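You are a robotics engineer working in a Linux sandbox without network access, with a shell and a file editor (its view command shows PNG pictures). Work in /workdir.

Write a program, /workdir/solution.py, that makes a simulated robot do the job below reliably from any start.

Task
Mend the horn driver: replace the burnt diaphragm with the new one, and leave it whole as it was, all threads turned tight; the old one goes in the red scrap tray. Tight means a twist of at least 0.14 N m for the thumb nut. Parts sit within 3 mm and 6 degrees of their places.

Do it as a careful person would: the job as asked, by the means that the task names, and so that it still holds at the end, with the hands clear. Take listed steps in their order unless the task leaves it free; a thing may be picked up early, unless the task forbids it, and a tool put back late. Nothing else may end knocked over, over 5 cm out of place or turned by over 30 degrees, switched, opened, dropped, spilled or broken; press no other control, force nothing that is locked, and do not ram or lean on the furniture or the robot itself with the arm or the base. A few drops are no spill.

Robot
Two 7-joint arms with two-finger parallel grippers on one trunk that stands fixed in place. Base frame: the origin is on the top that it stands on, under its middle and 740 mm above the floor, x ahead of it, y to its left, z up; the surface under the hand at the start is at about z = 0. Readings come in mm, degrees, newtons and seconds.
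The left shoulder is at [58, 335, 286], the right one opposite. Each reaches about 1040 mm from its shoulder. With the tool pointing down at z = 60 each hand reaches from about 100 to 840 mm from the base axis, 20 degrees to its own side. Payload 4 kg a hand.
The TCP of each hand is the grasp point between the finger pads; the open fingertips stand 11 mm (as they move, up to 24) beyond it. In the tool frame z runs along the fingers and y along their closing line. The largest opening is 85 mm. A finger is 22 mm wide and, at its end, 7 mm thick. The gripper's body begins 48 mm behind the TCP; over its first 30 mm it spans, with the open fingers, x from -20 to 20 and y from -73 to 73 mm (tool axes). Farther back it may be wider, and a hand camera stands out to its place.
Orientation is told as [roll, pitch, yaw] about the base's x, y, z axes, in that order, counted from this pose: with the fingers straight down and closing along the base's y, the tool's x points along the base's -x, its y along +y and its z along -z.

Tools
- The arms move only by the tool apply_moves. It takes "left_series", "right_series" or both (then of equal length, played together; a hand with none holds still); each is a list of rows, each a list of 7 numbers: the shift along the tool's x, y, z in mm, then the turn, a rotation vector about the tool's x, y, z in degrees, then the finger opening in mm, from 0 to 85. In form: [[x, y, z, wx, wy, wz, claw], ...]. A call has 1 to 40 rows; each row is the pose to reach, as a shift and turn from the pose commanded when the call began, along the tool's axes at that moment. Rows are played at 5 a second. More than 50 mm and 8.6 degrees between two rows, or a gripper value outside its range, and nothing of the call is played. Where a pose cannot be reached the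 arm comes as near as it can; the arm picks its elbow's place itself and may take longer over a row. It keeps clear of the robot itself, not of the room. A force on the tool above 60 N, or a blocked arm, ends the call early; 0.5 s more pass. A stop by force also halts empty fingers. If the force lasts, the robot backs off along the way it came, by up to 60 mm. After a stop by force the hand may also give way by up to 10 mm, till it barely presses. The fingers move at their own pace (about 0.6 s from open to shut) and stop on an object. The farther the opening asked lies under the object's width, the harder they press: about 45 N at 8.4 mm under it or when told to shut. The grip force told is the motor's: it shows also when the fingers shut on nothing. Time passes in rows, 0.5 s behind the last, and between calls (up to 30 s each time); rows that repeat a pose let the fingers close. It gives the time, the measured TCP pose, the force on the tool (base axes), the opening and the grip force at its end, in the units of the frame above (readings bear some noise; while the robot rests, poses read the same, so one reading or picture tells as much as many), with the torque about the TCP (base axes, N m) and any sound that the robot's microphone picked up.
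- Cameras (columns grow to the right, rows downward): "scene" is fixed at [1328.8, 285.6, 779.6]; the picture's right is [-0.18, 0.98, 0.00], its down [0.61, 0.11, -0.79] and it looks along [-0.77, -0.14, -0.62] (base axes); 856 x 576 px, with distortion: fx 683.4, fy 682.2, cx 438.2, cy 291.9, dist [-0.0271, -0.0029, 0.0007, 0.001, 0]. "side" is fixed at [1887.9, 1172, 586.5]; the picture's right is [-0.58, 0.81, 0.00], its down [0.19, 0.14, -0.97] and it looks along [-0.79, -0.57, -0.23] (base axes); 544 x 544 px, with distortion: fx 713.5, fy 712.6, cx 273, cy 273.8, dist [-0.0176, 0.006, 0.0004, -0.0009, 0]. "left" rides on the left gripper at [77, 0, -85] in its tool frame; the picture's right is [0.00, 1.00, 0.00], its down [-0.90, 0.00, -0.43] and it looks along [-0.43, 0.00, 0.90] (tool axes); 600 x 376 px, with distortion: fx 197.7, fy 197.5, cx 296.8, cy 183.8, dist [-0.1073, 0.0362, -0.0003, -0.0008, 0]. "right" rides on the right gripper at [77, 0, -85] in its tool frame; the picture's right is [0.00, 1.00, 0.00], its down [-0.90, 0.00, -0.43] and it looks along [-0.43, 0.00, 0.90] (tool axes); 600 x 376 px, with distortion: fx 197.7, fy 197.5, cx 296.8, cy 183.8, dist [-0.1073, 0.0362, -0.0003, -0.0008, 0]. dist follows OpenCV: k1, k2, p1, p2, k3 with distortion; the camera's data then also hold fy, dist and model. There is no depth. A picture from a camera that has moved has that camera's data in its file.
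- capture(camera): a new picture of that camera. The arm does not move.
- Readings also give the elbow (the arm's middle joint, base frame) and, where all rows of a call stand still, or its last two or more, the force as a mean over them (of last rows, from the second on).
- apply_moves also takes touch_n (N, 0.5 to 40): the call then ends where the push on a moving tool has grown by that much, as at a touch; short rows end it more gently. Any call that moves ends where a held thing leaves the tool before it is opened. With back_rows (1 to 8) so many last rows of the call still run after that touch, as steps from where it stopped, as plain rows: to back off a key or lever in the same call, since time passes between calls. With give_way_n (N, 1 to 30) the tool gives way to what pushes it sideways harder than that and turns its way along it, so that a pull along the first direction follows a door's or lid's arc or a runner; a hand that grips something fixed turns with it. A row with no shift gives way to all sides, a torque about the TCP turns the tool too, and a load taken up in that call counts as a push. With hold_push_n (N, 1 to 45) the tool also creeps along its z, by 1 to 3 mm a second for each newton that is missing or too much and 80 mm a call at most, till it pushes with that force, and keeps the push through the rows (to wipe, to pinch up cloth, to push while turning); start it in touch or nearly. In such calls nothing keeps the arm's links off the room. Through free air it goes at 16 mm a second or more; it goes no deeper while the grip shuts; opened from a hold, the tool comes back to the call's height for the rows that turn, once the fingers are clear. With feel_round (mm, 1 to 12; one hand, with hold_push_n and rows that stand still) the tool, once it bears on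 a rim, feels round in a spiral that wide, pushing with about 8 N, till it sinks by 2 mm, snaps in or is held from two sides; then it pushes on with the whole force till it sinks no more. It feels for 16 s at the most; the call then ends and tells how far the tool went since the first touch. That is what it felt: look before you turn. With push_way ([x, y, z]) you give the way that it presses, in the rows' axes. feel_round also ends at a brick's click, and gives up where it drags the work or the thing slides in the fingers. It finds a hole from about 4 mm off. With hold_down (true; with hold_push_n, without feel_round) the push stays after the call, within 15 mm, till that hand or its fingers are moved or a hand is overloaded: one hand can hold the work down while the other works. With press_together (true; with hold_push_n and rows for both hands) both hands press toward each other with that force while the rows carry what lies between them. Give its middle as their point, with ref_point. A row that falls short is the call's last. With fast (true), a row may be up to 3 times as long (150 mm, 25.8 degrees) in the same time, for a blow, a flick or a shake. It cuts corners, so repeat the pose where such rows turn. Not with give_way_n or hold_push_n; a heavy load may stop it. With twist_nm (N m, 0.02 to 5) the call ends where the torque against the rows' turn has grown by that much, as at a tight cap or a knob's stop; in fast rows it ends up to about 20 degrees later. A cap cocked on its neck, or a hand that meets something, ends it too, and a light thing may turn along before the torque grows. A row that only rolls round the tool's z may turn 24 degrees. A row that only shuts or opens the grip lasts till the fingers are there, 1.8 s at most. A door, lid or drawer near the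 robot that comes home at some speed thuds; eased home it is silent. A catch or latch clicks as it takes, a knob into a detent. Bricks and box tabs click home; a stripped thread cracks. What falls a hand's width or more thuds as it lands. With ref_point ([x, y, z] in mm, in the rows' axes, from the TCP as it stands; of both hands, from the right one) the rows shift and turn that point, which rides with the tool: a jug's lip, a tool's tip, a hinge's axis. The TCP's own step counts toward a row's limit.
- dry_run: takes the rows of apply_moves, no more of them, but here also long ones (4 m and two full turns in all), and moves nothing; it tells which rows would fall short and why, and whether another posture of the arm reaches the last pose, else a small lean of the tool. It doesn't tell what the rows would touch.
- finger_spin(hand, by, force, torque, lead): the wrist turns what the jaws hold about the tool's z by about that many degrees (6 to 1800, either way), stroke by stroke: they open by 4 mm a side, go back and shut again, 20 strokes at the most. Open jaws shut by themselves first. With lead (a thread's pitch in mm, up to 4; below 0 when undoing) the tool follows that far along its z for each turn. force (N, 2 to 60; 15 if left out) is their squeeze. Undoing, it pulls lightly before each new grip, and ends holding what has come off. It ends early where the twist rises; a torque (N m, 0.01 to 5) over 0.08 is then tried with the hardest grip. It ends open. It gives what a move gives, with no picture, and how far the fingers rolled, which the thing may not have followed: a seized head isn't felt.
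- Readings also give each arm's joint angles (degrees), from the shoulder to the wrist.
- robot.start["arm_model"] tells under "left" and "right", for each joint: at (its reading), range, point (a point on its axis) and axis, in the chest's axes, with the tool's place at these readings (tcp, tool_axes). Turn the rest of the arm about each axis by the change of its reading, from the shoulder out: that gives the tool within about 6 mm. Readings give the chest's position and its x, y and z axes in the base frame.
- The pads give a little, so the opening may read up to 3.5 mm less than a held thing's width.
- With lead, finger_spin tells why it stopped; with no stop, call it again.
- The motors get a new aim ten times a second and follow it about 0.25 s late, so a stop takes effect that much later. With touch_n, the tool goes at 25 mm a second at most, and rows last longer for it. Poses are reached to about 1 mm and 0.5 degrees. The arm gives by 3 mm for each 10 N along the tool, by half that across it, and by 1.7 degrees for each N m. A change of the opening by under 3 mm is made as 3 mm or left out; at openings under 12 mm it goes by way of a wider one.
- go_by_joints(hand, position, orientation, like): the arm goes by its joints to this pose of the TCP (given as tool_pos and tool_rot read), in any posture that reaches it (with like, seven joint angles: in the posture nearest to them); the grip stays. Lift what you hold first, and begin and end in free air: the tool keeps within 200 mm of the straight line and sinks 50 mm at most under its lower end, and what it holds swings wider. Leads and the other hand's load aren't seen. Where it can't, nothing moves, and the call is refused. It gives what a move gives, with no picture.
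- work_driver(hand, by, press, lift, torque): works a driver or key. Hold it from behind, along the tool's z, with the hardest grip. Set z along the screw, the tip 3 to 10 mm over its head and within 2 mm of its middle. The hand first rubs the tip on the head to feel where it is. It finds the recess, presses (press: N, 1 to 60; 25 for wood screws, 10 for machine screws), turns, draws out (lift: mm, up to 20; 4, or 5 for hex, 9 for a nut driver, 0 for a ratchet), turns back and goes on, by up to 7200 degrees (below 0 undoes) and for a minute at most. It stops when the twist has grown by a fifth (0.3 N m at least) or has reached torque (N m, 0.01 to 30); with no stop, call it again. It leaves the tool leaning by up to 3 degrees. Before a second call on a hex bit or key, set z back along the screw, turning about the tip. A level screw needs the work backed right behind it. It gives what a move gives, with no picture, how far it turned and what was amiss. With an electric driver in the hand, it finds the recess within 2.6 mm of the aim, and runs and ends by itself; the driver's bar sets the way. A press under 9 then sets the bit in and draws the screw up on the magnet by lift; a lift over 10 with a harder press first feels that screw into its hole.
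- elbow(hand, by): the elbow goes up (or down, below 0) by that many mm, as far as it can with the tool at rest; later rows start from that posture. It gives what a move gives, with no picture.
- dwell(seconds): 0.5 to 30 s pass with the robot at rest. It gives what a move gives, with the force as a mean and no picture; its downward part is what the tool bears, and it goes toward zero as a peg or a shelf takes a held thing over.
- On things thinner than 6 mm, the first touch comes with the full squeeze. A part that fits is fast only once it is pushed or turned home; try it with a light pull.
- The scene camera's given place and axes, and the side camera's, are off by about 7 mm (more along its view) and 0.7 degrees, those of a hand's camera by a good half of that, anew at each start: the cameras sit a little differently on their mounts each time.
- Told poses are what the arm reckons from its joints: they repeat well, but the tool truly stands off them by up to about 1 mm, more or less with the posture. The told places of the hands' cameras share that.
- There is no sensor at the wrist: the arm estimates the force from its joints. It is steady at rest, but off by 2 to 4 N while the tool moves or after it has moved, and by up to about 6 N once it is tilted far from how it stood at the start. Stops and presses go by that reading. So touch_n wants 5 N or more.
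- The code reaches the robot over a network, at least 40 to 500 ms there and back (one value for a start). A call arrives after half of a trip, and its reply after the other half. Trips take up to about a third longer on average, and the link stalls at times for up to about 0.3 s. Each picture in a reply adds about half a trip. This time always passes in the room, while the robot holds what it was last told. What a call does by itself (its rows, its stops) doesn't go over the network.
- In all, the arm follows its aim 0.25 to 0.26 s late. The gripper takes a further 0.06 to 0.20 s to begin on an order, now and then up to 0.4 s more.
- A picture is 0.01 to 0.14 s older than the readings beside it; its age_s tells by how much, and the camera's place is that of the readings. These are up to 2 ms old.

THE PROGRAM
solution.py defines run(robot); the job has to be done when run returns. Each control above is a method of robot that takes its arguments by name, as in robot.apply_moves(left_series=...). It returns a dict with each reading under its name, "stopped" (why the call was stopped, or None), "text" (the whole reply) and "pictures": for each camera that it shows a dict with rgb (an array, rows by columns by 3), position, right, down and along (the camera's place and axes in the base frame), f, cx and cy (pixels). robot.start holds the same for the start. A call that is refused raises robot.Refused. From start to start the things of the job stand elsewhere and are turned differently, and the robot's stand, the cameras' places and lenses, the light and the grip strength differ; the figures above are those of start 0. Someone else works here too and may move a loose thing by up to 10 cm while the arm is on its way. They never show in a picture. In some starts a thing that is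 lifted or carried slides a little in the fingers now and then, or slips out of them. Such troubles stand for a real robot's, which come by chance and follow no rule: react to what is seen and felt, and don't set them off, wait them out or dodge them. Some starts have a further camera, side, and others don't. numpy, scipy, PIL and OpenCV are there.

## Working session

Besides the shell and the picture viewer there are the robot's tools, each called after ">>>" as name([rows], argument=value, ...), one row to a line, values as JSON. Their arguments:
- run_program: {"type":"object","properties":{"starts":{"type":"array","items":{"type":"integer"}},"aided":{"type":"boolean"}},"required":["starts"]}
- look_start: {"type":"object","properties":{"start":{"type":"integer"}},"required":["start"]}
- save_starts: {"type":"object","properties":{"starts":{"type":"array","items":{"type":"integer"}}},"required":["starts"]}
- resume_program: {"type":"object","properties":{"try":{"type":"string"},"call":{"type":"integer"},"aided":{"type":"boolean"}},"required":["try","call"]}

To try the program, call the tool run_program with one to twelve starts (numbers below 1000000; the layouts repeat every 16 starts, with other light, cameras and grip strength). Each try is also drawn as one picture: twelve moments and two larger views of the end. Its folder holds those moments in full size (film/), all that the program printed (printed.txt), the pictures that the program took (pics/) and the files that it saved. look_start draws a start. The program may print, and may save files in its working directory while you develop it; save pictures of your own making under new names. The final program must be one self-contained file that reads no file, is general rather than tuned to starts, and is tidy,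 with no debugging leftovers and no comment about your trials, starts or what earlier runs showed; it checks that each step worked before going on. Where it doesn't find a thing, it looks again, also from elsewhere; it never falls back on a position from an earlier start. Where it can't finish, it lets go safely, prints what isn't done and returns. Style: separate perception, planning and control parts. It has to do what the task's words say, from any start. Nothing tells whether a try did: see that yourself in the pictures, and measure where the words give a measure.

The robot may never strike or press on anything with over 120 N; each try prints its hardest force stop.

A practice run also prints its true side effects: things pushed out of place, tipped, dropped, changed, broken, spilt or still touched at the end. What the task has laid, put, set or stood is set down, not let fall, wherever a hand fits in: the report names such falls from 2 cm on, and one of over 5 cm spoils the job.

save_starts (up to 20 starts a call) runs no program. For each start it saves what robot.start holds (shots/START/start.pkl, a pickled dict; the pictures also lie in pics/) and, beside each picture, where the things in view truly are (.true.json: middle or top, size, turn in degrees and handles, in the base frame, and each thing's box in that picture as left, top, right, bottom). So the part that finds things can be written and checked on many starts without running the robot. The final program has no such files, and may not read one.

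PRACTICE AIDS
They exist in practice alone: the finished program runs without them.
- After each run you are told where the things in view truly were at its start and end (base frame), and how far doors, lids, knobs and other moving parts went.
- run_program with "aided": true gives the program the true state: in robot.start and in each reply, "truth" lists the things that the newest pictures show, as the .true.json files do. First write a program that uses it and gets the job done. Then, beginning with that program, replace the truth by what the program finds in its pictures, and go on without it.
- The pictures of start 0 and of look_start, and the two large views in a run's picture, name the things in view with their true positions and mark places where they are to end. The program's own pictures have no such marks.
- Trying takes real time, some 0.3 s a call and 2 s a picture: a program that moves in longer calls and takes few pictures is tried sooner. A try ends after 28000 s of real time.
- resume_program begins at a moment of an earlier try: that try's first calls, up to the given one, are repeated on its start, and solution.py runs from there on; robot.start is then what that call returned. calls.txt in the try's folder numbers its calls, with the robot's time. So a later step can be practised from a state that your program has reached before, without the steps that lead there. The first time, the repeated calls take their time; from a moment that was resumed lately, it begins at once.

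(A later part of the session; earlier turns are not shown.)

View /tmp/m.png

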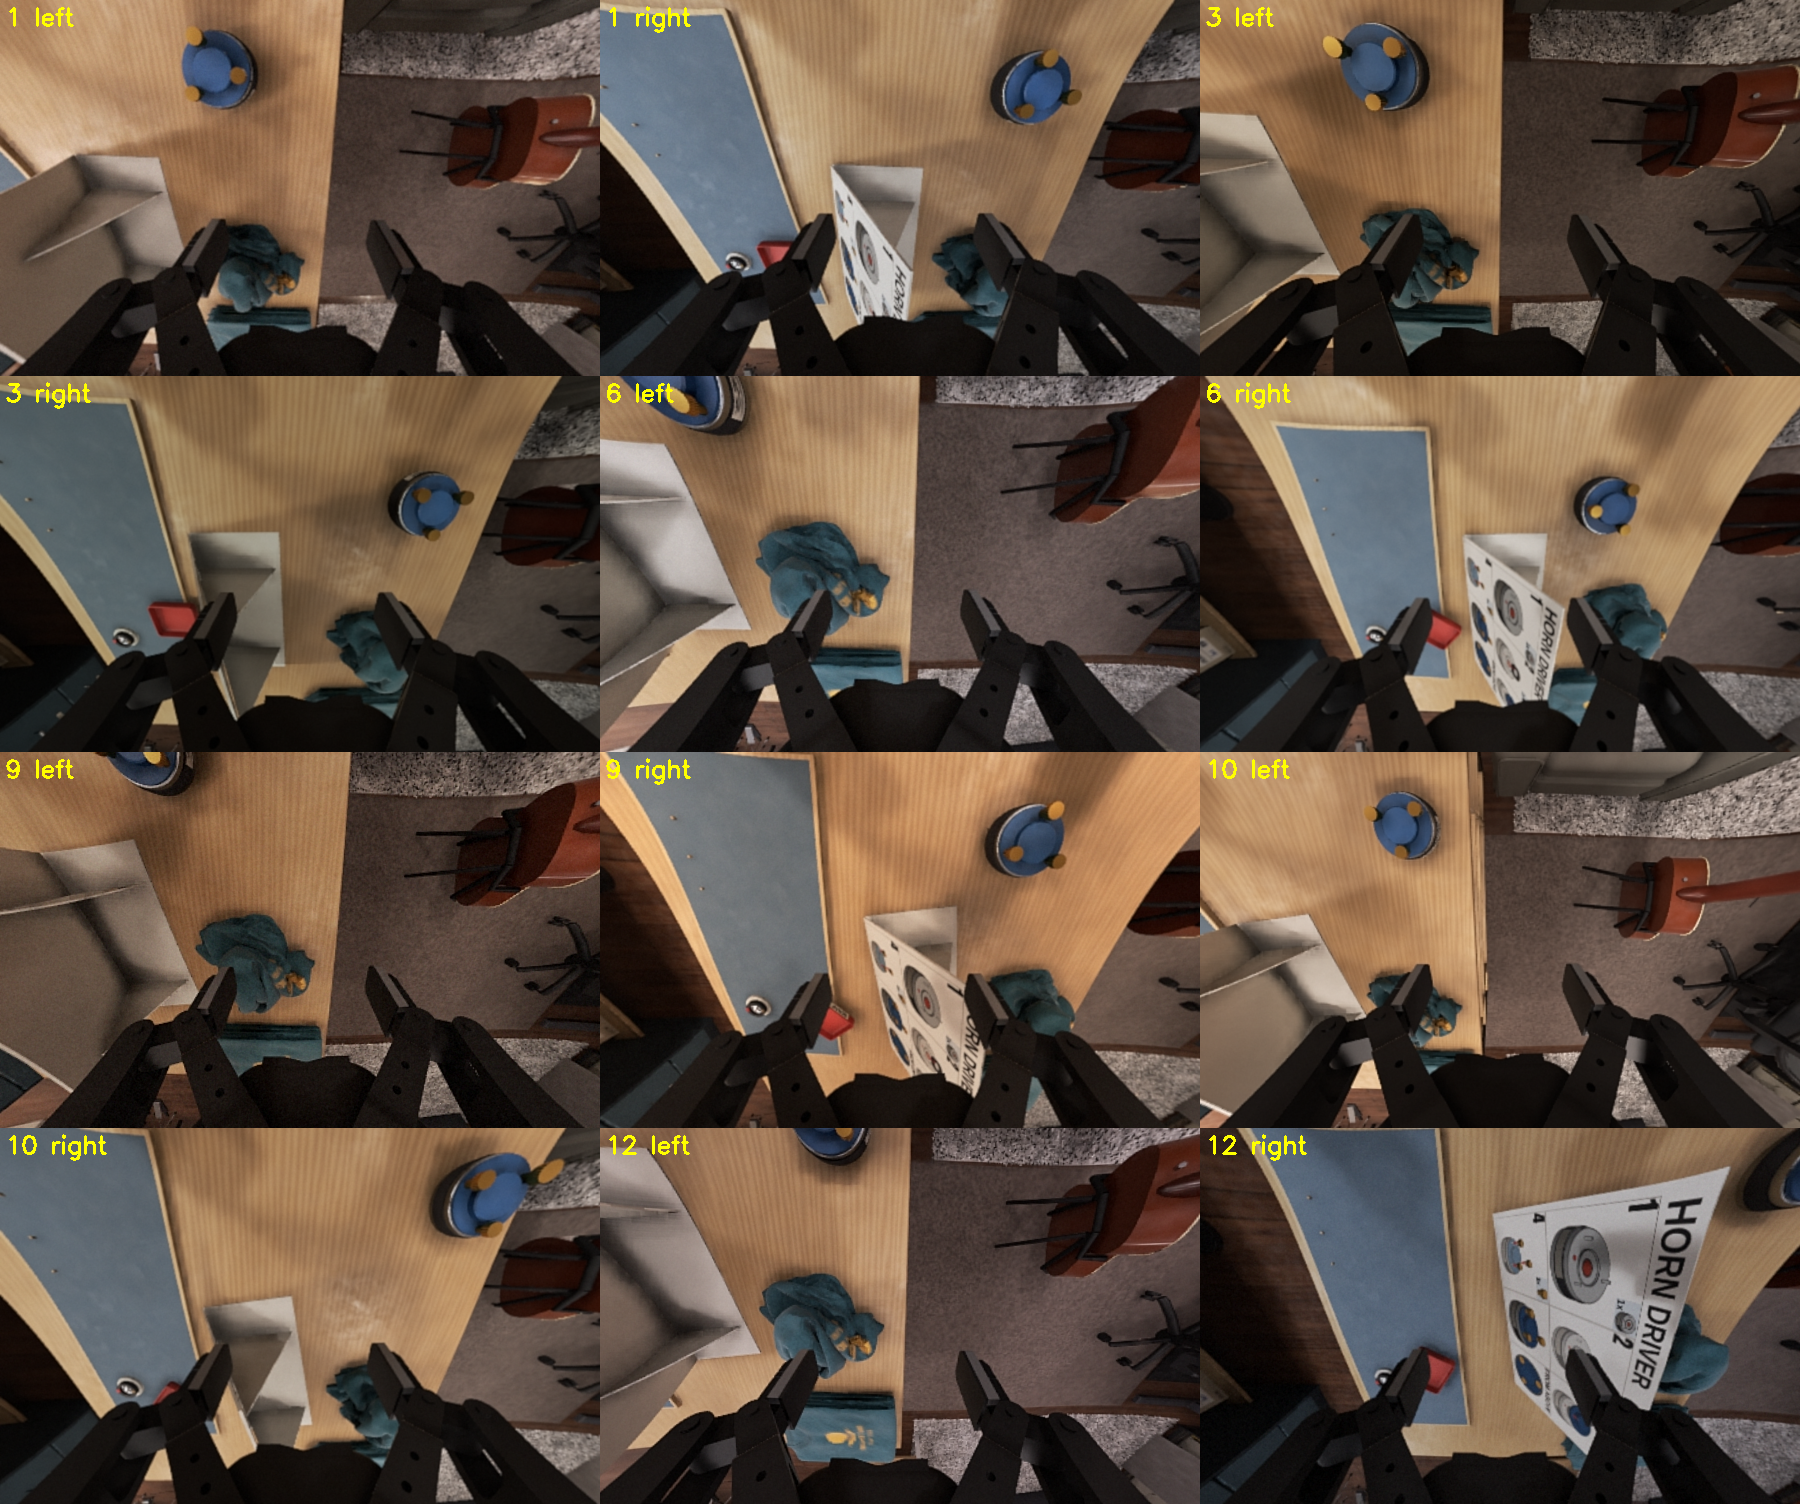

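View /tmp/l.png

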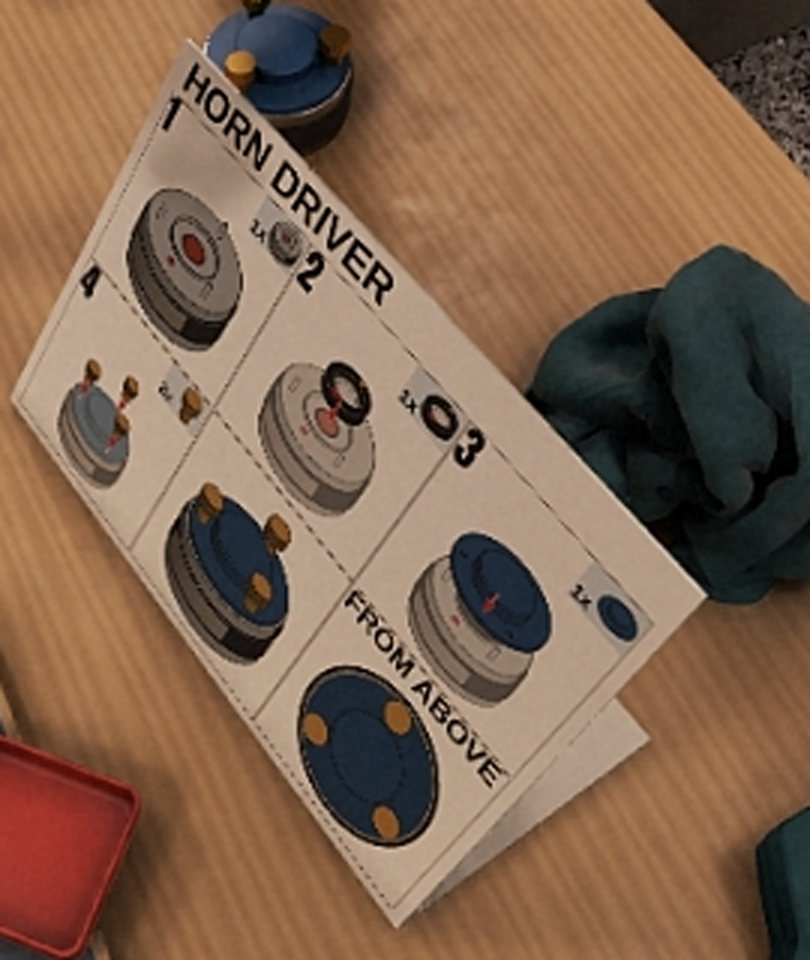

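```bash
mkdir -p /workdir/src; cd /workdir; cat > src/a_geometry.py <<'E'
"""Mend the horn driver: swap its burnt diaphragm for the new one and close it up tight.

Parts: geometry, perception, planning, control and the job. Units are mm, degrees and newtons.
"""
from dataclasses import dataclass, field

import cv2
import numpy as np
from scipy import ndimage
from scipy.optimize import least_squares
from scipy.spatial.transform import Rotation


class Trouble(Exception):
    """A step did not work; the message says which and how."""


# ======================================================================================
# Geometry
# ======================================================================================

UP = np.array([0.0, 0.0, 1.0])
TOOL_DOWN = np.diag([-1.0, 1.0, -1.0])


def turn(rotvec):
    return Rotation.from_rotvec(rotvec, degrees=True).as_matrix()


def rotvec(matrix):
    return Rotation.from_matrix(matrix).as_rotvec(degrees=True)


def wrap(angle, period=360.0):
    return (angle + period / 2) % period - period / 2


def polar(radius, angle, z=0.0):
    a = np.radians(angle)
    return np.stack(np.broadcast_arrays(radius * np.cos(a), radius * np.sin(a), z), -1)


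def bearing(vector):
    vector = np.asarray(vector)
    return np.degrees(np.arctan2(vector[..., 1], vector[..., 0]))


def length(vector):
    return np.linalg.norm(vector, axis=-1)


def span(a, b):
    """Distance on the table between two points."""
    return length(np.asarray(a)[..., :2] - np.asarray(b)[..., :2])


def tipping(axis):
    """Rotation vector of the shortest turn that takes the vertical to this unit axis."""
    normal = np.cross(UP, axis)
    return normal / max(length(normal), 1e-9) * np.degrees(np.arccos(np.clip(axis[2], -1, 1)))


@dataclass
class Frame:
    """A rigid placement: origin p and axes R."""
    p: np.ndarray
    R: np.ndarray

    @staticmethod
    def upright(p, yaw=0.0):
        return Frame(np.array(p, float), turn(UP * yaw))

    def __call__(self, points):
        return np.asarray(points) @ self.R.T + self.p

    def __matmul__(self, other):
        return Frame(self(other.p), self.R @ other.R)

    def inverse(self):
        return Frame(-self.R.T @ self.p, self.R.T)

    def shifted(self, change):
        """Moved by change[:3] and turned about its origin by change[3:], in the outer axes."""
        return Frame(self.p + change[:3], turn(change[3:]) @ self.R)

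    @property
    def yaw(self):
        return bearing((turn(-tipping(self.R[:, 2])) @ self.R)[:, 0])

    @property
    def tilt(self):
        return length(tipping(self.R[:, 2]))


# A tool pose is [x, y, z, yaw, lean_x, lean_y]: fingers down and turned by yaw, which counts
# whole turns of the wrist, then tipped by the lean, a level rotation vector.

def tool_pose(p, yaw, lean=(0.0, 0.0)):
    return np.array([*p, yaw, *lean[:2]], float)


def tool_axes(pose):
    pose = np.asarray(pose)
    lean = np.concatenate([pose[..., 4:], np.zeros_like(pose[..., :1])], -1)
    return turn(lean) @ turn(pose[..., 3:4] * UP) @ TOOL_DOWN


def tool_frame(pose):
    return Frame(pose[:3], tool_axes(pose))


def pose_of(frame, near_yaw):
    """The tool pose of a frame, with the yaw that lies nearest to near_yaw."""
    upright = Frame(frame.p, frame.R @ TOOL_DOWN)
    return tool_pose(frame.p, near_yaw + wrap(upright.yaw - near_yaw), tipping(upright.R[:, 2]))


def raised(pose, by):
    return pose + np.array([0, 0, by, 0, 0, 0])


def between(waypoints, step, turn_step):
    """Poses along straight legs through the waypoints, without the first."""
    poses = []
    for a, b in zip(waypoints, waypoints[1:]):
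        change = b - a
        count = np.ceil(max(length(change[:3]) / step, length(change[3:]) / turn_step, 1e-6))
        poses += [a + change * k / count for k in range(1, int(count) + 1)]
    return np.array(poses)


E
cat > /tmp/collect_tail.py <<'E'
import pickle, time
MR = Rotation.from_euler('zyx',[90,-25.5,0],degrees=True).as_matrix(); MP=np.array([76.9,0,-84.3])
class H:
    def __init__(s, robot, st, side): s.r, s.st, s.side = robot, st, side; s.sg = 1 if side=='left' else -1; s.claw=85
    def read(s, k): return np.array(s.st['last'][f'{s.side}_{k}'], float)
    @property
    def frame(s): return Frame(s.read('tool_pos'), Rotation.from_euler('xyz', s.read('tool_rot'), degrees=True).as_matrix() @ TOOL_DOWN)
    @property
    def pose(s):
        f = s.frame
        return pose_of(f, bearing(f.p - [60, 330*s.sg, 0]) - 180 - s.sg*s.read('joint angles')[6])
    def go(s, *way, hold=2):
        poses = between([s.pose, *way], 48, 8.2); poses = np.vstack([poses, [poses[-1]]*hold]); base = s.frame
        for i in range(0, len(poses), 40):
            fr = [base.inverse() @ tool_frame(q) for q in poses[i:i+40]]
            s.st['last'] = s.r.apply_moves(**{s.side+'_series': [[*map(float,f.p), *map(float,rotvec(f.R)), s.claw] for f in fr]})
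            base = base @ fr[-1]
        e = s.pose - way[-1]
        s.st['log'].append((s.side, s.st['last']['t'], way[-1].round(), e.round(1), s.read('joint angles').round(), s.read('elbow').round(), s.st['last']['stopped']))
        if length(e[:3]) > 6 or length(e[3:]) > 3: print('short', s.st['log'][-1])
    def snap(s, name):
        o = s.r.capture(camera=s.side); f = s.frame
        s.st['views'][name] = dict(pic=o['pictures'][s.side], p=f.p, R=f.R, side=s.side, opening=s.read('opening'))
        for t in o['truth']['things'] if isinstance(o['truth'], dict) else o['truth']:
            s.st['truth'].setdefault(t['name'], t)
        s.st['views'][name]['truth'] = o['truth']
def run(robot):
    t0 = time.time()
    st = dict(last=robot.start, views={}, truth={}, log=[], start=robot.start)
    L, R = H(robot, st, 'left'), H(robot, st, 'right')
    for h in (L, R):
        f = h.frame; st['views']['start_'+h.side] = dict(pic=robot.start['pictures'][h.side], p=f.p, R=f.R, side=h.side)
    Z = 380
    def up(h): q = h.pose; q[2] = Z; return q
    for h, views in ((R, [(330,-60,-10),(540,-80,-90),(620,-330,-180),(330,-450,-270)]), (L, [(300,130,-300),(560,170,-270),(440,380,-180),(300,620,-90)])):
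        for k,(x,y,yaw) in enumerate(views):
            h.go(*([up(h)] if k == 0 else []), tool_pose((x,y,Z), yaw)); h.snap(f'{h.side}{k}')
    T = st['truth']
    def look(h, name, c, z, yaw):
        p = np.array([c[0], c[1], z]) + polar(45, yaw); a = h.pose; a[2] = max(a[2], 330)
        h.go(a, tool_pose([*p[:2], 330], yaw), tool_pose(p, yaw), hold=3); h.snap(name)
    D = T['horn driver']['centre']
    if span(D, [60,330]) > 270 or D[1] > 400: look(L, 'driver', D, 115, -120 if span(D, [60,330]) > 270 else -330 + 30)
    else: look(R, 'driver', D, 115, -130); R.go(raised(R.pose, 230))
    N = T['new diaphragm']['centre']; look(R, 'ring', N, 90, -190)
    Y = T['red scrap tray']['top']; R.go(raised(R.pose, 90)); R.go(tool_pose([*(np.array(Y[:2]) - polar(110, bearing(np.array(Y[:2]) - [60,-330]))[:2] - [0, 20]), 180], -200), hold=3); R.snap('tray')
    pickle.dump(st, open('data.pkl','wb'))
    print('t', st['last']['t'], 'real', round(t0) % 100000, round(time.time()) % 100000)
E
cat src/a_geometry.py /tmp/collect_tail.py > solution.py; python3 -c "import solution"
```

```text
(no output)
```

>>> run_program(starts=[1,4,10,12], aided=true)

```text
start 1: the program ran to its end; ended at 41 s after 24 calls; force stops 0; side effects: none; picture: runs/008_start1/film.png
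truly, at the start (base frame, mm): horn driver middle [294.0, 242.0, 34.0], turned 108.0 degrees; new diaphragm middle [721.0, -423.0, 27.0], turned 4.0 degrees; driver back cover middle [294.0, 242.0, 62.0], turned 108.0 degrees; thumb nut middle [254.0, 230.0, 71.0], turned 108.0 degrees; thumb nut middle [325.0, 214.0, 71.0], turned 108.0 degrees; thumb nut middle [303.0, 284.0, 71.0], turned 108.0 degrees; red scrap tray top [700.0, -285.0, 15.0], turned -179.0 degrees; horn driver leaflet middle [656.0, -33.0, 133.0], turned -2.0 degrees; teal tour t-shirt middle [734.0, 249.0, 41.0], its own corners (two of the hem, then the upper outer ends) [[690.0, 113.0, 2.0], [716.0, 249.0, 1.0], [811.0, 163.0, 3.0], [655.0, 179.0, 1.0]], the middle of its top edge [743.0, 388.0, 9.0], 13% lying open
truly, at the end (base frame, mm): horn driver middle [294.0, 242.0, 34.0], turned 108.0 degrees; new diaphragm middle [721.0, -423.0, 27.0], turned 4.0 degrees; driver back cover middle [294.0, 242.0, 62.0], turned 108.0 degrees; thumb nut middle [254.0, 230.0, 71.0], turned 108.0 degrees; thumb nut middle [325.0, 214.0, 71.0], turned 108.0 degrees; thumb nut middle [303.0, 284.0, 71.0], turned 108.0 degrees; red scrap tray top [700.0, -285.0, 15.0], turned -179.0 degrees; horn driver work board middle [557.0, -374.0, 10.0], turned 4.0 degrees; scrap tray middle [700.0, -285.0, 24.0], turned -179.0 degrees; horn driver leaflet middle [656.0, -33.0, 133.0], turned -2.0 degrees
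t 41.0 real 68884 68944

start 4: the program ran to its end; ended at 52 s after 25 calls; force stops 0; side effects: none; picture: runs/008_start4/film.png
truly, at the start (base frame, mm): horn driver middle [243.0, 252.0, 34.0], turned -178.0 degrees; new diaphragm middle [718.0, -367.0, 27.0], turned 0.0 degrees; driver back cover middle [243.0, 252.0, 62.0], turned -178.0 degrees; thumb nut middle [245.0, 210.0, 71.0], turned -178.0 degrees; thumb nut middle [279.0, 275.0, 71.0], turned -178.0 degrees; thumb nut middle [206.0, 272.0, 71.0], turned -178.0 degrees; red scrap tray top [838.0, -258.0, 15.0], turned 0.0 degrees; horn driver leaflet middle [642.0, 18.0, 133.0], turned -9.0 degrees; teal tour t-shirt middle [734.0, 349.0, 41.0], its own corners (two of the hem, then the upper outer ends) [[690.0, 213.0, 2.0], [716.0, 349.0, 1.0], [811.0, 263.0, 3.0], [655.0, 279.0, 1.0]], the middle of its top edge [743.0, 488.0, 9.0], 13% lying open
truly, at the end (base frame, mm): horn driver middle [243.0, 252.0, 34.0], turned -178.0 degrees; new diaphragm middle [718.0, -367.0, 27.0], turned 0.0 degrees; driver back cover middle [243.0, 252.0, 62.0], turned -178.0 degrees; thumb nut middle [245.0, 210.0, 71.0], turned -178.0 degrees; thumb nut middle [279.0, 275.0, 71.0], turned -178.0 degrees; thumb nut middle [206.0, 272.0, 71.0], turned -178.0 degrees; red scrap tray top [838.0, -258.0, 15.0], turned 0.0 degrees; scrap tray middle [838.0, -258.0, 24.0], turned 0.0 degrees; horn driver work board middle [558.0, -306.0, 10.0], turned 0.0 degrees; horn driver leaflet middle [642.0, 18.0, 133.0], turned -9.0 degrees
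t 51.1 real 68885 68952

start 10: the program ran to its end; ended at 44 s after 24 calls; force stops 0; side effects: none; picture: runs/008_start10/film.png
truly, at the start (base frame, mm): horn driver middle [265.0, 325.0, 34.0], turned 153.0 degrees; new diaphragm middle [693.0, -412.0, 27.0], turned -2.0 degrees; driver back cover middle [265.0, 325.0, 62.0], turned 153.0 degrees; thumb nut middle [246.0, 288.0, 71.0], turned 153.0 degrees; thumb nut middle [306.0, 328.0, 71.0], turned 153.0 degrees; thumb nut middle [241.0, 360.0, 71.0], turned 153.0 degrees; red scrap tray top [742.0, -291.0, 15.0], turned -41.0 degrees; horn driver leaflet middle [665.0, -43.0, 133.0], turned 8.0 degrees
truly, at the end (base frame, mm): horn driver middle [265.0, 325.0, 34.0], turned 153.0 degrees; new diaphragm middle [693.0, -412.0, 27.0], turned -2.0 degrees; driver back cover middle [265.0, 325.0, 62.0], turned 153.0 degrees; thumb nut middle [246.0, 288.0, 71.0], turned 153.0 degrees; thumb nut middle [306.0, 328.0, 71.0], turned 153.0 degrees; thumb nut middle [241.0, 360.0, 71.0], turned 153.0 degrees; red scrap tray top [742.0, -291.0, 15.0], turned -41.0 degrees; scrap tray middle [742.0, -291.0, 24.0], turned -41.0 degrees; horn driver work board middle [535.0, -348.0, 10.0], turned -2.0 degrees; horn driver leaflet middle [665.0, -43.0, 133.0], turned 8.0 degrees
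short ('right', 34.1, array([ 236.,  291.,  115., -130.,    0.,    0.]), array([ -1.1, -15.3, 219. ,  -2.4,   0. ,   0. ]), array([ 74.,  52.,   4.,  20.,  -3., 108., -26.]), array([154., -13., 546.]), None)
short ('right', 35.0, array([ 235.,  275.,  564., -132.,    0.,    0.]), array([ 0.000e+00,  1.000e-01, -2.292e+02, -1.000e-01,  1.000e-01,
        1.000e-01]), array([ 74.,  52.,   4.,  20.,  -3., 108., -26.]), array([155., -12., 545.]), None)
t 44.0 real 68883 68946

start 12: the program ran to its end; ended at 56 s after 24 calls; force stops 0; side effects: none; picture: runs/008_start12/film.png
truly, at the start (base frame, mm): horn driver middle [220.0, 518.0, 34.0], turned -166.0 degrees; new diaphragm middle [681.0, -272.0, 27.0], turned 1.0 degrees; driver back cover middle [220.0, 518.0, 62.0], turned -166.0 degrees; thumb nut middle [230.0, 477.0, 71.0], turned -166.0 degrees; thumb nut middle [251.0, 547.0, 71.0], turned -166.0 degrees; thumb nut middle [180.0, 530.0, 71.0], turned -166.0 degrees; red scrap tray top [645.0, -148.0, 15.0], turned 149.0 degrees; horn driver leaflet middle [481.0, 141.0, 133.0], turned 8.0 degrees; teal tour t-shirt middle [584.0, 449.0, 41.0], its own corners (two of the hem, then the upper outer ends) [[540.0, 313.0, 2.0], [566.0, 449.0, 1.0], [661.0, 363.0, 3.0], [505.0, 379.0, 1.0]], the middle of its top edge [593.0, 588.0, 9.0], 13% lying open; horn driver work board middle [520.0, -214.0, 10.0], turned 1.0 degrees; scrap tray middle [645.0, -148.0, 24.0], turned 149.0 degrees
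truly, at the end (base frame, mm): horn driver middle [220.0, 518.0, 34.0], turned -166.0 degrees; new diaphragm middle [681.0, -272.0, 27.0], turned 1.0 degrees; driver back cover middle [220.0, 518.0, 62.0], turned -166.0 degrees; thumb nut middle [230.0, 477.0, 71.0], turned -166.0 degrees; thumb nut middle [251.0, 547.0, 71.0], turned -166.0 degrees; thumb nut middle [180.0, 530.0, 71.0], turned -166.0 degrees; red scrap tray top [645.0, -148.0, 15.0], turned 149.0 degrees; horn driver work board middle [520.0, -214.0, 10.0], turned 1.0 degrees; scrap tray middle [645.0, -148.0, 24.0], turned 149.0 degrees; horn driver leaflet middle [481.0, 141.0, 133.0], turned 8.0 degrees; teal tour t-shirt middle [584.0, 449.0, 41.0], its own corners (two of the hem, then the upper outer ends) [[540.0, 313.0, 2.0], [566.0, 449.0, 1.0], [661.0, 363.0, 3.0], [505.0, 379.0, 1.0]], the middle of its top edge [593.0, 588.0, 9.0], 13% lying open
t 54.8 real 68883 68952
```

```bash
ls /workdir/runs
```

```text
002_start0
003_start0
004_start0
005_start0
006_start0
007_start0
008_start1
008_start10
008_start12
008_start4
```

>>> run_program(starts=[0,2,3,5,6,7,8,9,11,13,14,15], aided=true)

```text
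start 0: the program ran to its end; ended at 47 s after 24 calls; force stops 0; side effects: none; picture: runs/009_start0/film.png
truly, at the start (base frame, mm): horn driver middle [362.0, 375.0, 34.0], turned 144.0 degrees; new diaphragm middle [733.0, -318.0, 27.0], turned -1.0 degrees; driver back cover middle [362.0, 375.0, 62.0], turned 144.0 degrees; thumb nut middle [337.0, 341.0, 71.0], turned 144.0 degrees; thumb nut middle [404.0, 370.0, 71.0], turned 144.0 degrees; thumb nut middle [345.0, 413.0, 71.0], turned 144.0 degrees; red scrap tray top [766.0, -183.0, 15.0], turned -2.0 degrees; horn driver leaflet middle [606.0, 76.0, 133.0], turned 4.0 degrees; teal tour t-shirt middle [734.0, 349.0, 41.0], its own corners (two of the hem, then the upper outer ends) [[690.0, 213.0, 2.0], [716.0, 349.0, 1.0], [811.0, 263.0, 3.0], [655.0, 279.0, 1.0]], the middle of its top edge [743.0, 488.0, 9.0], 13% lying open
truly, at the end (base frame, mm): horn driver middle [362.0, 375.0, 34.0], turned 144.0 degrees; new diaphragm middle [733.0, -318.0, 27.0], turned -1.0 degrees; driver back cover middle [362.0, 375.0, 62.0], turned 144.0 degrees; thumb nut middle [337.0, 341.0, 71.0], turned 144.0 degrees; thumb nut middle [404.0, 370.0, 71.0], turned 144.0 degrees; thumb nut middle [345.0, 413.0, 71.0], turned 144.0 degrees; red scrap tray top [766.0, -183.0, 15.0], turned -2.0 degrees; horn driver work board middle [574.0, -255.0, 10.0], turned -1.0 degrees; scrap tray middle [766.0, -183.0, 24.0], turned -2.0 degrees; horn driver leaflet middle [606.0, 76.0, 133.0], turned 4.0 degrees; teal tour t-shirt middle [734.0, 349.0, 41.0], its own corners (two of the hem, then the upper outer ends) [[690.0, 213.0, 2.0], [716.0, 349.0, 1.0], [811.0, 263.0, 3.0], [655.0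, 279.0, 1.0]], the middle of its top edge [743.0, 488.0, 9.0], 13% lying open
t 46.1 real 69086 69154

start 2: the program ran to its end; ended at 43 s after 24 calls; force stops 0; side effects: none; picture: runs/009_start2/film.png
truly, at the start (base frame, mm): horn driver middle [333.0, 396.0, 34.0], turned 174.0 degrees; new diaphragm middle [696.0, -240.0, 27.0], turned -3.0 degrees; driver back cover middle [333.0, 396.0, 62.0], turned 174.0 degrees; thumb nut middle [328.0, 354.0, 71.0], turned 174.0 degrees; thumb nut middle [371.0, 413.0, 71.0], turned 174.0 degrees; thumb nut middle [299.0, 421.0, 71.0], turned 174.0 degrees; red scrap tray top [677.0, -115.0, 15.0], turned -62.0 degrees; teal tour t-shirt middle [584.0, 449.0, 41.0], its own corners (two of the hem, then the upper outer ends) [[540.0, 313.0, 2.0], [566.0, 449.0, 1.0], [661.0, 363.0, 3.0], [505.0, 379.0, 1.0]], the middle of its top edge [593.0, 588.0, 9.0], 13% lying open; horn driver leaflet middle [532.0, 141.0, 133.0], turned 7.0 degrees; horn driver work board middle [539.0, -172.0, 10.0], turned -3.0 degrees
truly, at the end (base frame, mm): horn driver middle [333.0, 396.0, 34.0], turned 174.0 degrees; new diaphragm middle [696.0, -240.0, 27.0], turned -3.0 degrees; driver back cover middle [333.0, 396.0, 62.0], turned 174.0 degrees; thumb nut middle [328.0, 354.0, 71.0], turned 174.0 degrees; thumb nut middle [371.0, 413.0, 71.0], turned 174.0 degrees; thumb nut middle [299.0, 421.0, 71.0], turned 174.0 degrees; red scrap tray top [677.0, -115.0, 15.0], turned -62.0 degrees; horn driver work board middle [539.0, -172.0, 10.0], turned -3.0 degrees; scrap tray middle [677.0, -115.0, 24.0], turned -62.0 degrees; teal tour t-shirt middle [584.0, 449.0, 41.0], its own corners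 (two of the hem, then the upper outer ends) [[540.0, 313.0, 2.0], [566.0, 449.0, 1.0], [661.0, 363.0, 3.0], [505.0, 379.0, 1.0]], the middle of its top edge [593.0, 588.0, 9.0], 13% lying open; horn driver leaflet middle [532.0, 141.0, 133.0], turned 7.0 degrees
t 42.8 real 69043 69112

start 3: the program ran to its end; ended at 45 s after 24 calls; force stops 0; side effects: none; picture: runs/009_start3/film.png
truly, at the start (base frame, mm): horn driver middle [357.0, 266.0, 34.0], turned -91.0 degrees; new diaphragm middle [718.0, -448.0, 27.0], turned 0.0 degrees; driver back cover middle [357.0, 266.0, 62.0], turned -91.0 degrees; thumb nut middle [399.0, 265.0, 71.0], turned -91.0 degrees; thumb nut middle [337.0, 302.0, 71.0], turned -91.0 degrees; thumb nut middle [335.0, 230.0, 71.0], turned -91.0 degrees; red scrap tray top [643.0, -272.0, 15.0], turned 89.0 degrees; horn driver leaflet middle [632.0, -100.0, 133.0], turned 0.0 degrees; teal tour t-shirt middle [734.0, 249.0, 41.0], its own corners (two of the hem, then the upper outer ends) [[690.0, 113.0, 2.0], [716.0, 249.0, 1.0], [811.0, 163.0, 3.0], [655.0, 179.0, 1.0]], the middle of its top edge [743.0, 388.0, 9.0], 13% lying open
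truly, at the end (base frame, mm): horn driver middle [357.0, 266.0, 34.0], turned -91.0 degrees; new diaphragm middle [718.0, -448.0, 27.0], turned 0.0 degrees; driver back cover middle [357.0, 266.0, 62.0], turned -91.0 degrees; thumb nut middle [399.0, 265.0, 71.0], turned -91.0 degrees; thumb nut middle [337.0, 302.0, 71.0], turned -91.0 degrees; thumb nut middle [335.0, 230.0, 71.0], turned -91.0 degrees; red scrap tray top [643.0, -272.0, 15.0], turned 89.0 degrees; horn driver work board middle [558.0, -387.0, 10.0], turned 0.0 degrees; scrap tray middle [643.0, -272.0, 24.0], turned 89.0 degrees; horn driver leaflet middle [632.0, -100.0, 133.0], turned 0.0 degrees; teal tour t-shirt middle [734.0, 249.0, 41.0], its own corners (two of the hem, then the upper outer ends) [[690.0, 113.0, 2.0], [716.0, 249.0, 1.0], [811.0, 163.0, 3.0], [655.0, 179.0, 1.0]], the middle of its top edge [743.0, 388.0, 9.0], 13% lying open
t 44.7 real 69008 69074

start 5: the program ran to its end; ended at 46 s after 23 calls; force stops 0; side effects: none; picture: runs/009_start5/film.png
truly, at the start (base frame, mm): horn driver middle [407.0, 407.0, 34.0], turned 129.0 degrees; new diaphragm middle [677.0, -261.0, 27.0], turned 2.0 degrees; driver back cover middle [407.0, 407.0, 62.0], turned 129.0 degrees; thumb nut middle [374.0, 380.0, 71.0], turned 129.0 degrees; thumb nut middle [446.0, 392.0, 71.0], turned 129.0 degrees; thumb nut middle [400.0, 448.0, 71.0], turned 129.0 degrees; red scrap tray top [637.0, -89.0, 15.0], turned -81.0 degrees; horn driver leaflet middle [540.0, 119.0, 133.0], turned -5.0 degrees; horn driver work board middle [515.0, -207.0, 10.0], turned 2.0 degrees; scrap tray middle [637.0, -89.0, 24.0], turned -81.0 degrees; teal tour t-shirt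 middle [684.0, 449.0, 41.0], its own corners (two of the hem, then the upper outer ends) [[640.0, 313.0, 2.0], [666.0, 449.0, 1.0], [761.0, 363.0, 3.0], [605.0, 379.0, 1.0]], the middle of its top edge [693.0, 588.0, 9.0], 13% lying open
truly, at the end (base frame, mm): horn driver middle [407.0, 407.0, 34.0], turned 129.0 degrees; new diaphragm middle [677.0, -261.0, 27.0], turned 2.0 degrees; driver back cover middle [407.0, 407.0, 62.0], turned 129.0 degrees; thumb nut middle [374.0, 380.0, 71.0], turned 129.0 degrees; thumb nut middle [446.0, 392.0, 71.0], turned 129.0 degrees; thumb nut middle [400.0, 448.0, 71.0], turned 129.0 degrees; red scrap tray top [637.0, -89.0, 15.0], turned -81.0 degrees; horn driver work board middle [515.0, -207.0, 10.0], turned 2.0 degrees; scrap tray middle [637.0, -89.0, 24.0], turned -81.0 degrees; horn driver leaflet middle [540.0, 119.0, 133.0], turned -5.0 degrees; teal tour t-shirt middle [684.0, 449.0, 41.0], its own corners (two of the hem, then the upper outer ends) [[640.0, 313.0, 2.0], [666.0, 449.0, 1.0], [761.0, 363.0, 3.0], [605.0, 379.0, 1.0]], the middle of its top edge [693.0, 588.0, 9.0], 13% lying open
t 45.9 real 69048 69122

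start 6: the program ran to its end; ended at 43 s after 24 calls; force stops 0; side effects: none; picture: runs/009_start6/film.png
truly, at the start (base frame, mm): horn driver middle [361.0, 171.0, 34.0], turned -178.0 degrees; new diaphragm middle [736.0, -409.0, 27.0], turned -3.0 degrees; driver back cover middle [361.0, 171.0, 62.0], turned -178.0 degrees; thumb nut middle [363.0, 129.0, 71.0], turned -178.0 degrees; thumb nut middle [396.0, 194.0, 71.0], turned -178.0 degrees; thumb nut middle [324.0, 191.0, 71.0], turned -178.0 degrees; red scrap tray top [703.0, -222.0, 15.0], turned 52.0 degrees; teal tour t-shirt middle [684.0, 299.0, 41.0], its own corners (two of the hem, then the upper outer ends) [[640.0, 163.0, 2.0], [666.0, 299.0, 1.0], [761.0, 213.0, 3.0], [605.0, 229.0, 1.0]], the middle of its top edge [693.0, 438.0, 9.0], 13% lying open; horn driver leaflet middle [642.0, -29.0, 133.0], turned 1.0 degrees
truly, at the end (base frame, mm): horn driver middle [361.0, 171.0, 34.0], turned -178.0 degrees; new diaphragm middle [736.0, -409.0, 27.0], turned -3.0 degrees; driver back cover middle [361.0, 171.0, 62.0], turned -178.0 degrees; thumb nut middle [363.0, 129.0, 71.0], turned -178.0 degrees; thumb nut middle [396.0, 194.0, 71.0], turned -178.0 degrees; thumb nut middle [324.0, 191.0, 71.0], turned -178.0 degrees; red scrap tray top [703.0, -222.0, 15.0], turned 52.0 degrees; horn driver work board middle [579.0, -342.0, 10.0], turned -3.0 degrees; scrap tray middle [703.0, -222.0, 24.0], turned 52.0 degrees; horn driver leaflet middle [642.0, -29.0, 133.0], turned 1.0 degrees; teal tour t-shirt middle [684.0, 299.0, 41.0], its own corners (two of the hem, then the upper outer ends) [[640.0, 163.0, 2.0], [666.0, 299.0, 1.0], [761.0, 213.0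, 3.0], [605.0, 229.0, 1.0]], the middle of its top edge [693.0, 438.0, 9.0], 13% lying open
t 42.5 real 69009 69075

start 7: the program ran to its end; ended at 43 s after 24 calls; force stops 0; side effects: none; picture: runs/009_start7/film.png
truly, at the start (base frame, mm): horn driver middle [364.0, 369.0, 34.0], turned -141.0 degrees; new diaphragm middle [718.0, -222.0, 27.0], turned 7.0 degrees; driver back cover middle [364.0, 369.0, 62.0], turned -141.0 degrees; thumb nut middle [390.0, 337.0, 71.0], turned -141.0 degrees; thumb nut middle [379.0, 409.0, 71.0], turned -141.0 degrees; thumb nut middle [322.0, 363.0, 71.0], turned -141.0 degrees; red scrap tray top [654.0, -52.0, 15.0], turned -77.0 degrees; horn driver leaflet middle [574.0, 147.0, 133.0], turned -4.0 degrees; horn driver work board middle [552.0, -181.0, 10.0], turned 7.0 degrees; scrap tray middle [654.0, -52.0, 24.0], turned -77.0 degrees; teal tour t-shirt middle [734.0, 449.0, 41.0], its own corners (two of the hem, then the upper outer ends) [[690.0, 313.0, 2.0], [716.0, 449.0, 1.0], [811.0, 363.0, 3.0], [655.0, 379.0, 1.0]], the middle of its top edge [743.0, 588.0, 9.0], 13% lying open
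truly, at the end (base frame, mm): horn driver middle [364.0, 369.0, 34.0], turned -141.0 degrees; new diaphragm middle [718.0, -222.0, 27.0], turned 7.0 degrees; driver back cover middle [364.0, 369.0, 62.0], turned -141.0 degrees; thumb nut middle [390.0, 337.0, 71.0], turned -141.0 degrees; thumb nut middle [379.0, 409.0, 71.0], turned -141.0 degrees; thumb nut middle [322.0, 363.0, 71.0], turned -141.0 degrees; red scrap tray top [654.0, -52.0, 15.0], turned -77.0 degrees; horn driver work board middle [552.0, -181.0, 10.0], turned 7.0 degrees; scrap tray middle [654.0, -52.0, 24.0], turned -77.0 degrees; horn driver leaflet middle [574.0, 147.0, 133.0], turned -4.0 degrees; teal tour t-shirt middle [734.0, 449.0, 41.0], its own corners (two of the hem, then the upper outer ends) [[690.0, 313.0, 2.0], [716.0, 449.0, 1.0], [811.0, 363.0, 3.0], [655.0, 379.0, 1.0]], the middle of its top edge [743.0, 588.0, 9.0], 13% lying open
t 43.2 real 69088 69153

start 8: the program ran to its end; ended at 43 s after 24 calls; force stops 0; side effects: none; picture: runs/009_start8/film.png
truly, at the start (base frame, mm): horn driver middle [437.0, 284.0, 34.0], turned 107.0 degrees; new diaphragm middle [766.0, -359.0, 27.0], turned -7.0 degrees; driver back cover middle [437.0, 284.0, 62.0], turned 107.0 degrees; thumb nut middle [397.0, 271.0, 71.0], turned 107.0 degrees; thumb nut middle [468.0, 255.0, 71.0], turned 107.0 degrees; thumb nut middle [447.0, 325.0, 71.0], turned 107.0 degrees; red scrap tray top [739.0, -197.0, 15.0], turned 73.0 degrees; horn driver leaflet middle [614.0, 64.0, 133.0], turned -4.0 degrees; teal tour t-shirt middle [734.0, 349.0, 41.0], its own corners (two of the hem, then the upper outer ends) [[690.0, 213.0, 2.0], [716.0, 349.0,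 1.0], [811.0, 263.0, 3.0], [655.0, 279.0, 1.0]], the middle of its top edge [743.0, 488.0, 9.0], 13% lying open; horn driver work board middle [615.0, -280.0, 10.0], turned -7.0 degrees
truly, at the end (base frame, mm): horn driver middle [437.0, 284.0, 34.0], turned 107.0 degrees; new diaphragm middle [766.0, -359.0, 27.0], turned -7.0 degrees; driver back cover middle [437.0, 284.0, 62.0], turned 107.0 degrees; thumb nut middle [397.0, 271.0, 71.0], turned 107.0 degrees; thumb nut middle [468.0, 255.0, 71.0], turned 107.0 degrees; thumb nut middle [447.0, 325.0, 71.0], turned 107.0 degrees; red scrap tray top [739.0, -197.0, 15.0], turned 73.0 degrees; horn driver work board middle [615.0, -280.0, 10.0], turned -7.0 degrees; scrap tray middle [739.0, -197.0, 24.0], turned 73.0 degrees; horn driver leaflet middle [614.0, 64.0, 133.0], turned -4.0 degrees; teal tour t-shirt middle [734.0, 349.0, 41.0], its own corners (two of the hem, then the upper outer ends) [[690.0, 213.0, 2.0], [716.0, 349.0, 1.0], [811.0, 263.0, 3.0], [655.0, 279.0, 1.0]], the middle of its top edge [743.0, 488.0, 9.0], 13% lying open
short ('right', 39.4, array([ 722., -351.,   90., -190.,    0.,    0.]), array([-1.97e+01, -4.30e+00,  2.41e+02, -3.90e+00,  1.00e-01,  2.00e-01]), array([ -0.,  58.,  37.,   6., -36., 117., -10.]), array([ 421., -340.,  502.]), None)
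short ('right', 40.3, array([ 702., -356.,  421., -194.,    0.,    0.]), array([ -0.5,   0.3, -88.8,   0. ,   0. ,   0. ]), array([ -1.,  59.,  37.,   4., -36., 118., -10.]), array([ 422., -343.,  499.]), None)
t 43.1 real 69007 69072

start 9: the program ran to its end; ended at 46 s after 24 calls; force stops 0; side effects: none; picture: runs/009_start9/film.png
truly, at the start (base frame, mm): horn driver middle [286.0, 172.0, 34.0], turned -157.0 degrees; new diaphragm middle [680.0, -410.0, 27.0], turned -3.0 degrees; driver back cover middle [286.0, 172.0, 62.0], turned -157.0 degrees; thumb nut middle [302.0, 134.0, 71.0], turned -157.0 degrees; thumb nut middle [311.0, 206.0, 71.0], turned -157.0 degrees; thumb nut middle [244.0, 177.0, 71.0], turned -157.0 degrees; red scrap tray top [715.0, -226.0, 15.0], turned -139.0 degrees; teal tour t-shirt middle [684.0, 299.0, 41.0], its own corners (two of the hem, then the upper outer ends) [[640.0, 163.0, 2.0], [666.0, 299.0, 1.0], [761.0, 213.0, 3.0], [605.0, 229.0, 1.0]], the middle of its top edge [693.0, 438.0, 9.0], 13% lying open; horn driver leaflet middle [630.0, 11.0, 133.0], turned 7.0 degrees; horn driver work board middle [523.0, -342.0, 10.0], turned -3.0 degrees
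truly, at the end (base frame, mm): horn driver middle [286.0, 172.0, 34.0], turned -157.0 degrees; new diaphragm middle [680.0, -410.0, 27.0], turned -3.0 degrees; driver back cover middle [286.0, 172.0, 62.0], turned -157.0 degrees; thumb nut middle [302.0, 134.0, 71.0], turned -157.0 degrees; thumb nut middle [311.0, 206.0, 71.0], turned -157.0 degrees; thumb nut middle [244.0, 177.0, 71.0], turned -157.0 degrees; red scrap tray top [715.0, -226.0, 15.0], turned -139.0 degrees; scrap tray middle [715.0, -226.0, 24.0], turned -139.0 degrees; horn driver work board middle [523.0, -342.0, 10.0], turned -3.0 degrees; horn driver leaflet middle [630.0, 11.0, 133.0], turned 7.0 degrees
t 45.4 real 69007 69075

start 11: the program ran to its end; ended at 41 s after 24 calls; force stops 0; side effects: none; picture: runs/009_start11/film.png
truly, at the start (base frame, mm): horn driver middle [497.0, 366.0, 34.0], turned -169.0 degrees; new diaphragm middle [803.0, -250.0, 27.0], turned -1.0 degrees; driver back cover middle [497.0, 366.0, 62.0], turned -169.0 degrees; thumb nut middle [505.0, 325.0, 71.0], turned -169.0 degrees; thumb nut middle [529.0, 393.0, 71.0], turned -169.0 degrees; thumb nut middle [457.0, 380.0, 71.0], turned -169.0 degrees; red scrap tray top [737.0, -83.0, 15.0], turned -77.0 degrees; horn driver leaflet middle [586.0, 129.0, 133.0], turned 5.0 degrees
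truly, at the end (base frame, mm): horn driver middle [497.0, 366.0, 34.0], turned -169.0 degrees; new diaphragm middle [803.0, -250.0, 27.0], turned -1.0 degrees; driver back cover middle [497.0, 366.0, 62.0], turned -169.0 degrees; thumb nut middle [505.0, 325.0, 71.0], turned -169.0 degrees; thumb nut middle [529.0, 393.0, 71.0], turned -169.0 degrees; thumb nut middle [457.0, 380.0, 71.0], turned -169.0 degrees; red scrap tray top [737.0, -83.0, 15.0], turned -77.0 degrees; horn driver work board middle [644.0, -188.0, 10.0], turned -1.0 degrees; scrap tray middle [737.0, -83.0, 24.0], turned -77.0 degrees; horn driver leaflet middle [586.0, 129.0, 133.0], turned 5.0 degrees; teal tour t-shirt middle [734.0, 449.0, 41.0], its own corners (two of the hem, then the upper outer ends) [[690.0, 313.0, 2.0], [716.0, 449.0, 1.0], [811.0, 363.0, 3.0], [655.0, 379.0, 1.0]], the middle of its top edge [743.0, 588.0, 9.0], 13% lying open
short ('right', 37.6, array([ 759., -242.,   90., -190.,    0.,    0.]), array([-6.110e+01, -2.910e+01,  2.467e+02, -1.120e+01,  2.000e-01,
        0.000e+00]), array([  7.,  58.,  35.,   5., -34., 118., -25.]), array([ 418., -295.,  503.]), None)
short ('right', 38.5, array([ 698., -271.,  427., -201.,    0.,    0.]), array([  0.2,   0.2, -89. ,   0. ,  -0. ,  -0.1]), array([  6.,  58.,  35.,   4., -34., 118., -25.]), array([ 419., -296.,  502.]), None)
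t 41.1 real 69043 69109

start 13: the program ran to its end; ended at 43 s after 23 calls; force stops 0; side effects: none; picture: runs/009_start13/film.png
truly, at the start (base frame, mm): horn driver middle [421.0, 351.0, 34.0], turned 122.0 degrees; new diaphragm middle [691.0, -216.0, 27.0], turned -1.0 degrees; driver back cover middle [421.0, 351.0, 62.0], turned 122.0 degrees; thumb nut middle [385.0, 329.0, 71.0], turned 122.0 degrees; thumb nut middle [458.0, 331.0, 71.0], turned 122.0 degrees; thumb nut middle [419.0, 393.0, 71.0], turned 122.0 degrees; red scrap tray top [813.0, -107.0, 15.0], turned -1.0 degrees; horn driver leaflet middle [515.0, 139.0, 133.0], turned -5.0 degrees; horn driver work board middle [532.0, -154.0, 10.0], turned -1.0 degrees; teal tour t-shirt middle [634.0, 449.0, 41.0], its own corners (two of the hem, then the upper outer ends) [[590.0, 313.0, 2.0], [616.0, 449.0, 1.0], [711.0, 363.0, 3.0], [555.0, 379.0, 1.0]], the middle of its top edge [643.0, 588.0, 9.0], 13% lying open
truly, at the end (base frame, mm): horn driver middle [421.0, 351.0, 34.0], turned 122.0 degrees; new diaphragm middle [691.0, -216.0, 27.0], turned -1.0 degrees; driver back cover middle [421.0, 351.0, 62.0], turned 122.0 degrees; thumb nut middle [385.0, 329.0, 71.0], turned 122.0 degrees; thumb nut middle [458.0, 331.0, 71.0], turned 122.0 degrees; thumb nut middle [419.0, 393.0, 71.0], turned 122.0 degrees; red scrap tray top [813.0, -107.0, 15.0], turned -1.0 degrees; scrap tray middle [813.0, -107.0, 24.0], turned -1.0 degrees; horn driver leaflet middle [515.0, 139.0, 133.0], turned -5.0 degrees; horn driver work board middle [532.0, -154.0, 10.0], turned -1.0 degrees; teal tour t-shirt middle [634.0, 449.0, 41.0], its own corners (two of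 the hem, then the upper outer ends) [[590.0, 313.0, 2.0], [616.0, 449.0, 1.0], [711.0, 363.0, 3.0], [555.0, 379.0, 1.0]], the middle of its top edge [643.0, 588.0, 9.0], 13% lying open
t 42.9 real 69091 69157

start 14: the program ran to its end; ended at 47 s after 23 calls; force stops 0; side effects: none; picture: runs/009_start14/film.png
truly, at the start (base frame, mm): horn driver middle [463.0, 270.0, 34.0], turned -127.0 degrees; new diaphragm middle [798.0, -512.0, 27.0], turned -3.0 degrees; driver back cover middle [463.0, 270.0, 62.0], turned -127.0 degrees; thumb nut middle [496.0, 245.0, 71.0], turned -127.0 degrees; thumb nut middle [468.0, 312.0, 71.0], turned -127.0 degrees; thumb nut middle [424.0, 254.0, 71.0], turned -127.0 degrees; red scrap tray top [706.0, -334.0, 15.0], turned -78.0 degrees; horn driver leaflet middle [627.0, -60.0, 133.0], turned -3.0 degrees
truly, at the end (base frame, mm): horn driver middle [463.0, 270.0, 34.0], turned -127.0 degrees; new diaphragm middle [798.0, -512.0, 27.0], turned -3.0 degrees; driver back cover middle [463.0, 270.0, 62.0], turned -127.0 degrees; thumb nut middle [496.0, 245.0, 71.0], turned -127.0 degrees; thumb nut middle [468.0, 312.0, 71.0], turned -127.0 degrees; thumb nut middle [424.0, 254.0, 71.0], turned -127.0 degrees; red scrap tray top [706.0, -334.0, 15.0], turned -78.0 degrees; scrap tray middle [706.0, -334.0, 24.0], turned -78.0 degrees; horn driver work board middle [641.0, -444.0, 10.0], turned -3.0 degrees; teal tour t-shirt middle [684.0, 199.0, 41.0], its own corners (two of the hem, then the upper outer ends) [[640.0, 63.0, 2.0], [666.0, 199.0, 1.0], [761.0, 113.0, 3.0], [605.0, 129.0, 1.0]], the middle of its top edge [693.0, 338.0, 9.0], 13% lying open; horn driver leaflet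 middle [627.0, -60.0, 133.0], turned -3.0 degrees
short ('right', 41.6, array([ 754., -504.,   90., -190.,    0.,    0.]), array([-7.620e+01,  8.800e+00,  2.469e+02, -1.450e+01, -1.000e-01,
        3.000e-01]), array([-14.,  59.,  35.,   3., -34., 119.,  -8.]), array([ 410., -423.,  500.]), None)
short ('right', 43.1, array([ 678., -495.,  427., -204.,   -0.,    0.]), array([ -0.6,   0. , -88.2,  -0. ,  -0.1,  -0.2]), array([-13.,  58.,  35.,   6., -33., 118.,  -8.]), array([ 407., -419.,  506.]), None)
t 46.2 real 69041 69112

start 15: the program ran to its end; ended at 41 s after 24 calls; force stops 0; side effects: none; picture: runs/009_start15/film.png
truly, at the start (base frame, mm): horn driver middle [405.0, 415.0, 34.0], turned 149.0 degrees; new diaphragm middle [710.0, -243.0, 27.0], turned -5.0 degrees; driver back cover middle [405.0, 415.0, 62.0], turned 149.0 degrees; thumb nut middle [383.0, 379.0, 71.0], turned 149.0 degrees; thumb nut middle [447.0, 415.0, 71.0], turned 149.0 degrees; thumb nut middle [384.0, 452.0, 71.0], turned 149.0 degrees; red scrap tray top [747.0, -96.0, 15.0], turned -42.0 degrees; horn driver leaflet middle [594.0, 146.0, 133.0], turned 4.0 degrees; teal tour t-shirt middle [734.0, 449.0, 41.0], its own corners (two of the hem, then the upper outer ends) [[690.0, 313.0, 2.0], [716.0, 449.0, 1.0], [811.0, 363.0, 3.0], [655.0, 379.0, 1.0]], the middle of its top edge [743.0, 588.0, 9.0], 13% lying open; horn driver work board middle [556.0, -169.0, 10.0], turned -5.0 degrees
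truly, at the end (base frame, mm): horn driver middle [405.0, 415.0, 34.0], turned 149.0 degrees; new diaphragm middle [710.0, -243.0, 27.0], turned -5.0 degrees; driver back cover middle [405.0, 415.0, 62.0], turned 149.0 degrees; thumb nut middle [383.0, 379.0, 71.0], turned 149.0 degrees; thumb nut middle [447.0, 415.0, 71.0], turned 149.0 degrees; thumb nut middle [384.0, 452.0, 71.0], turned 149.0 degrees; red scrap tray top [747.0, -96.0, 15.0], turned -42.0 degrees; horn driver work board middle [556.0, -169.0, 10.0], turned -5.0 degrees; scrap tray middle [747.0, -96.0, 24.0], turned -42.0 degrees; horn driver leaflet middle [594.0, 146.0, 133.0], turned 4.0 degrees; teal tour t-shirt middle [734.0, 449.0, 41.0], its own corners (two of the hem, then the upper outer ends) [[690.0, 313.0, 2.0], [716.0, 449.0, 1.0], [811.0, 363.0, 3.0], [655.0, 379.0, 1.0]], the middle of its top edge [743.0, 588.0, 9.0], 13% lying open
t 41.1 real 69087 69146
```

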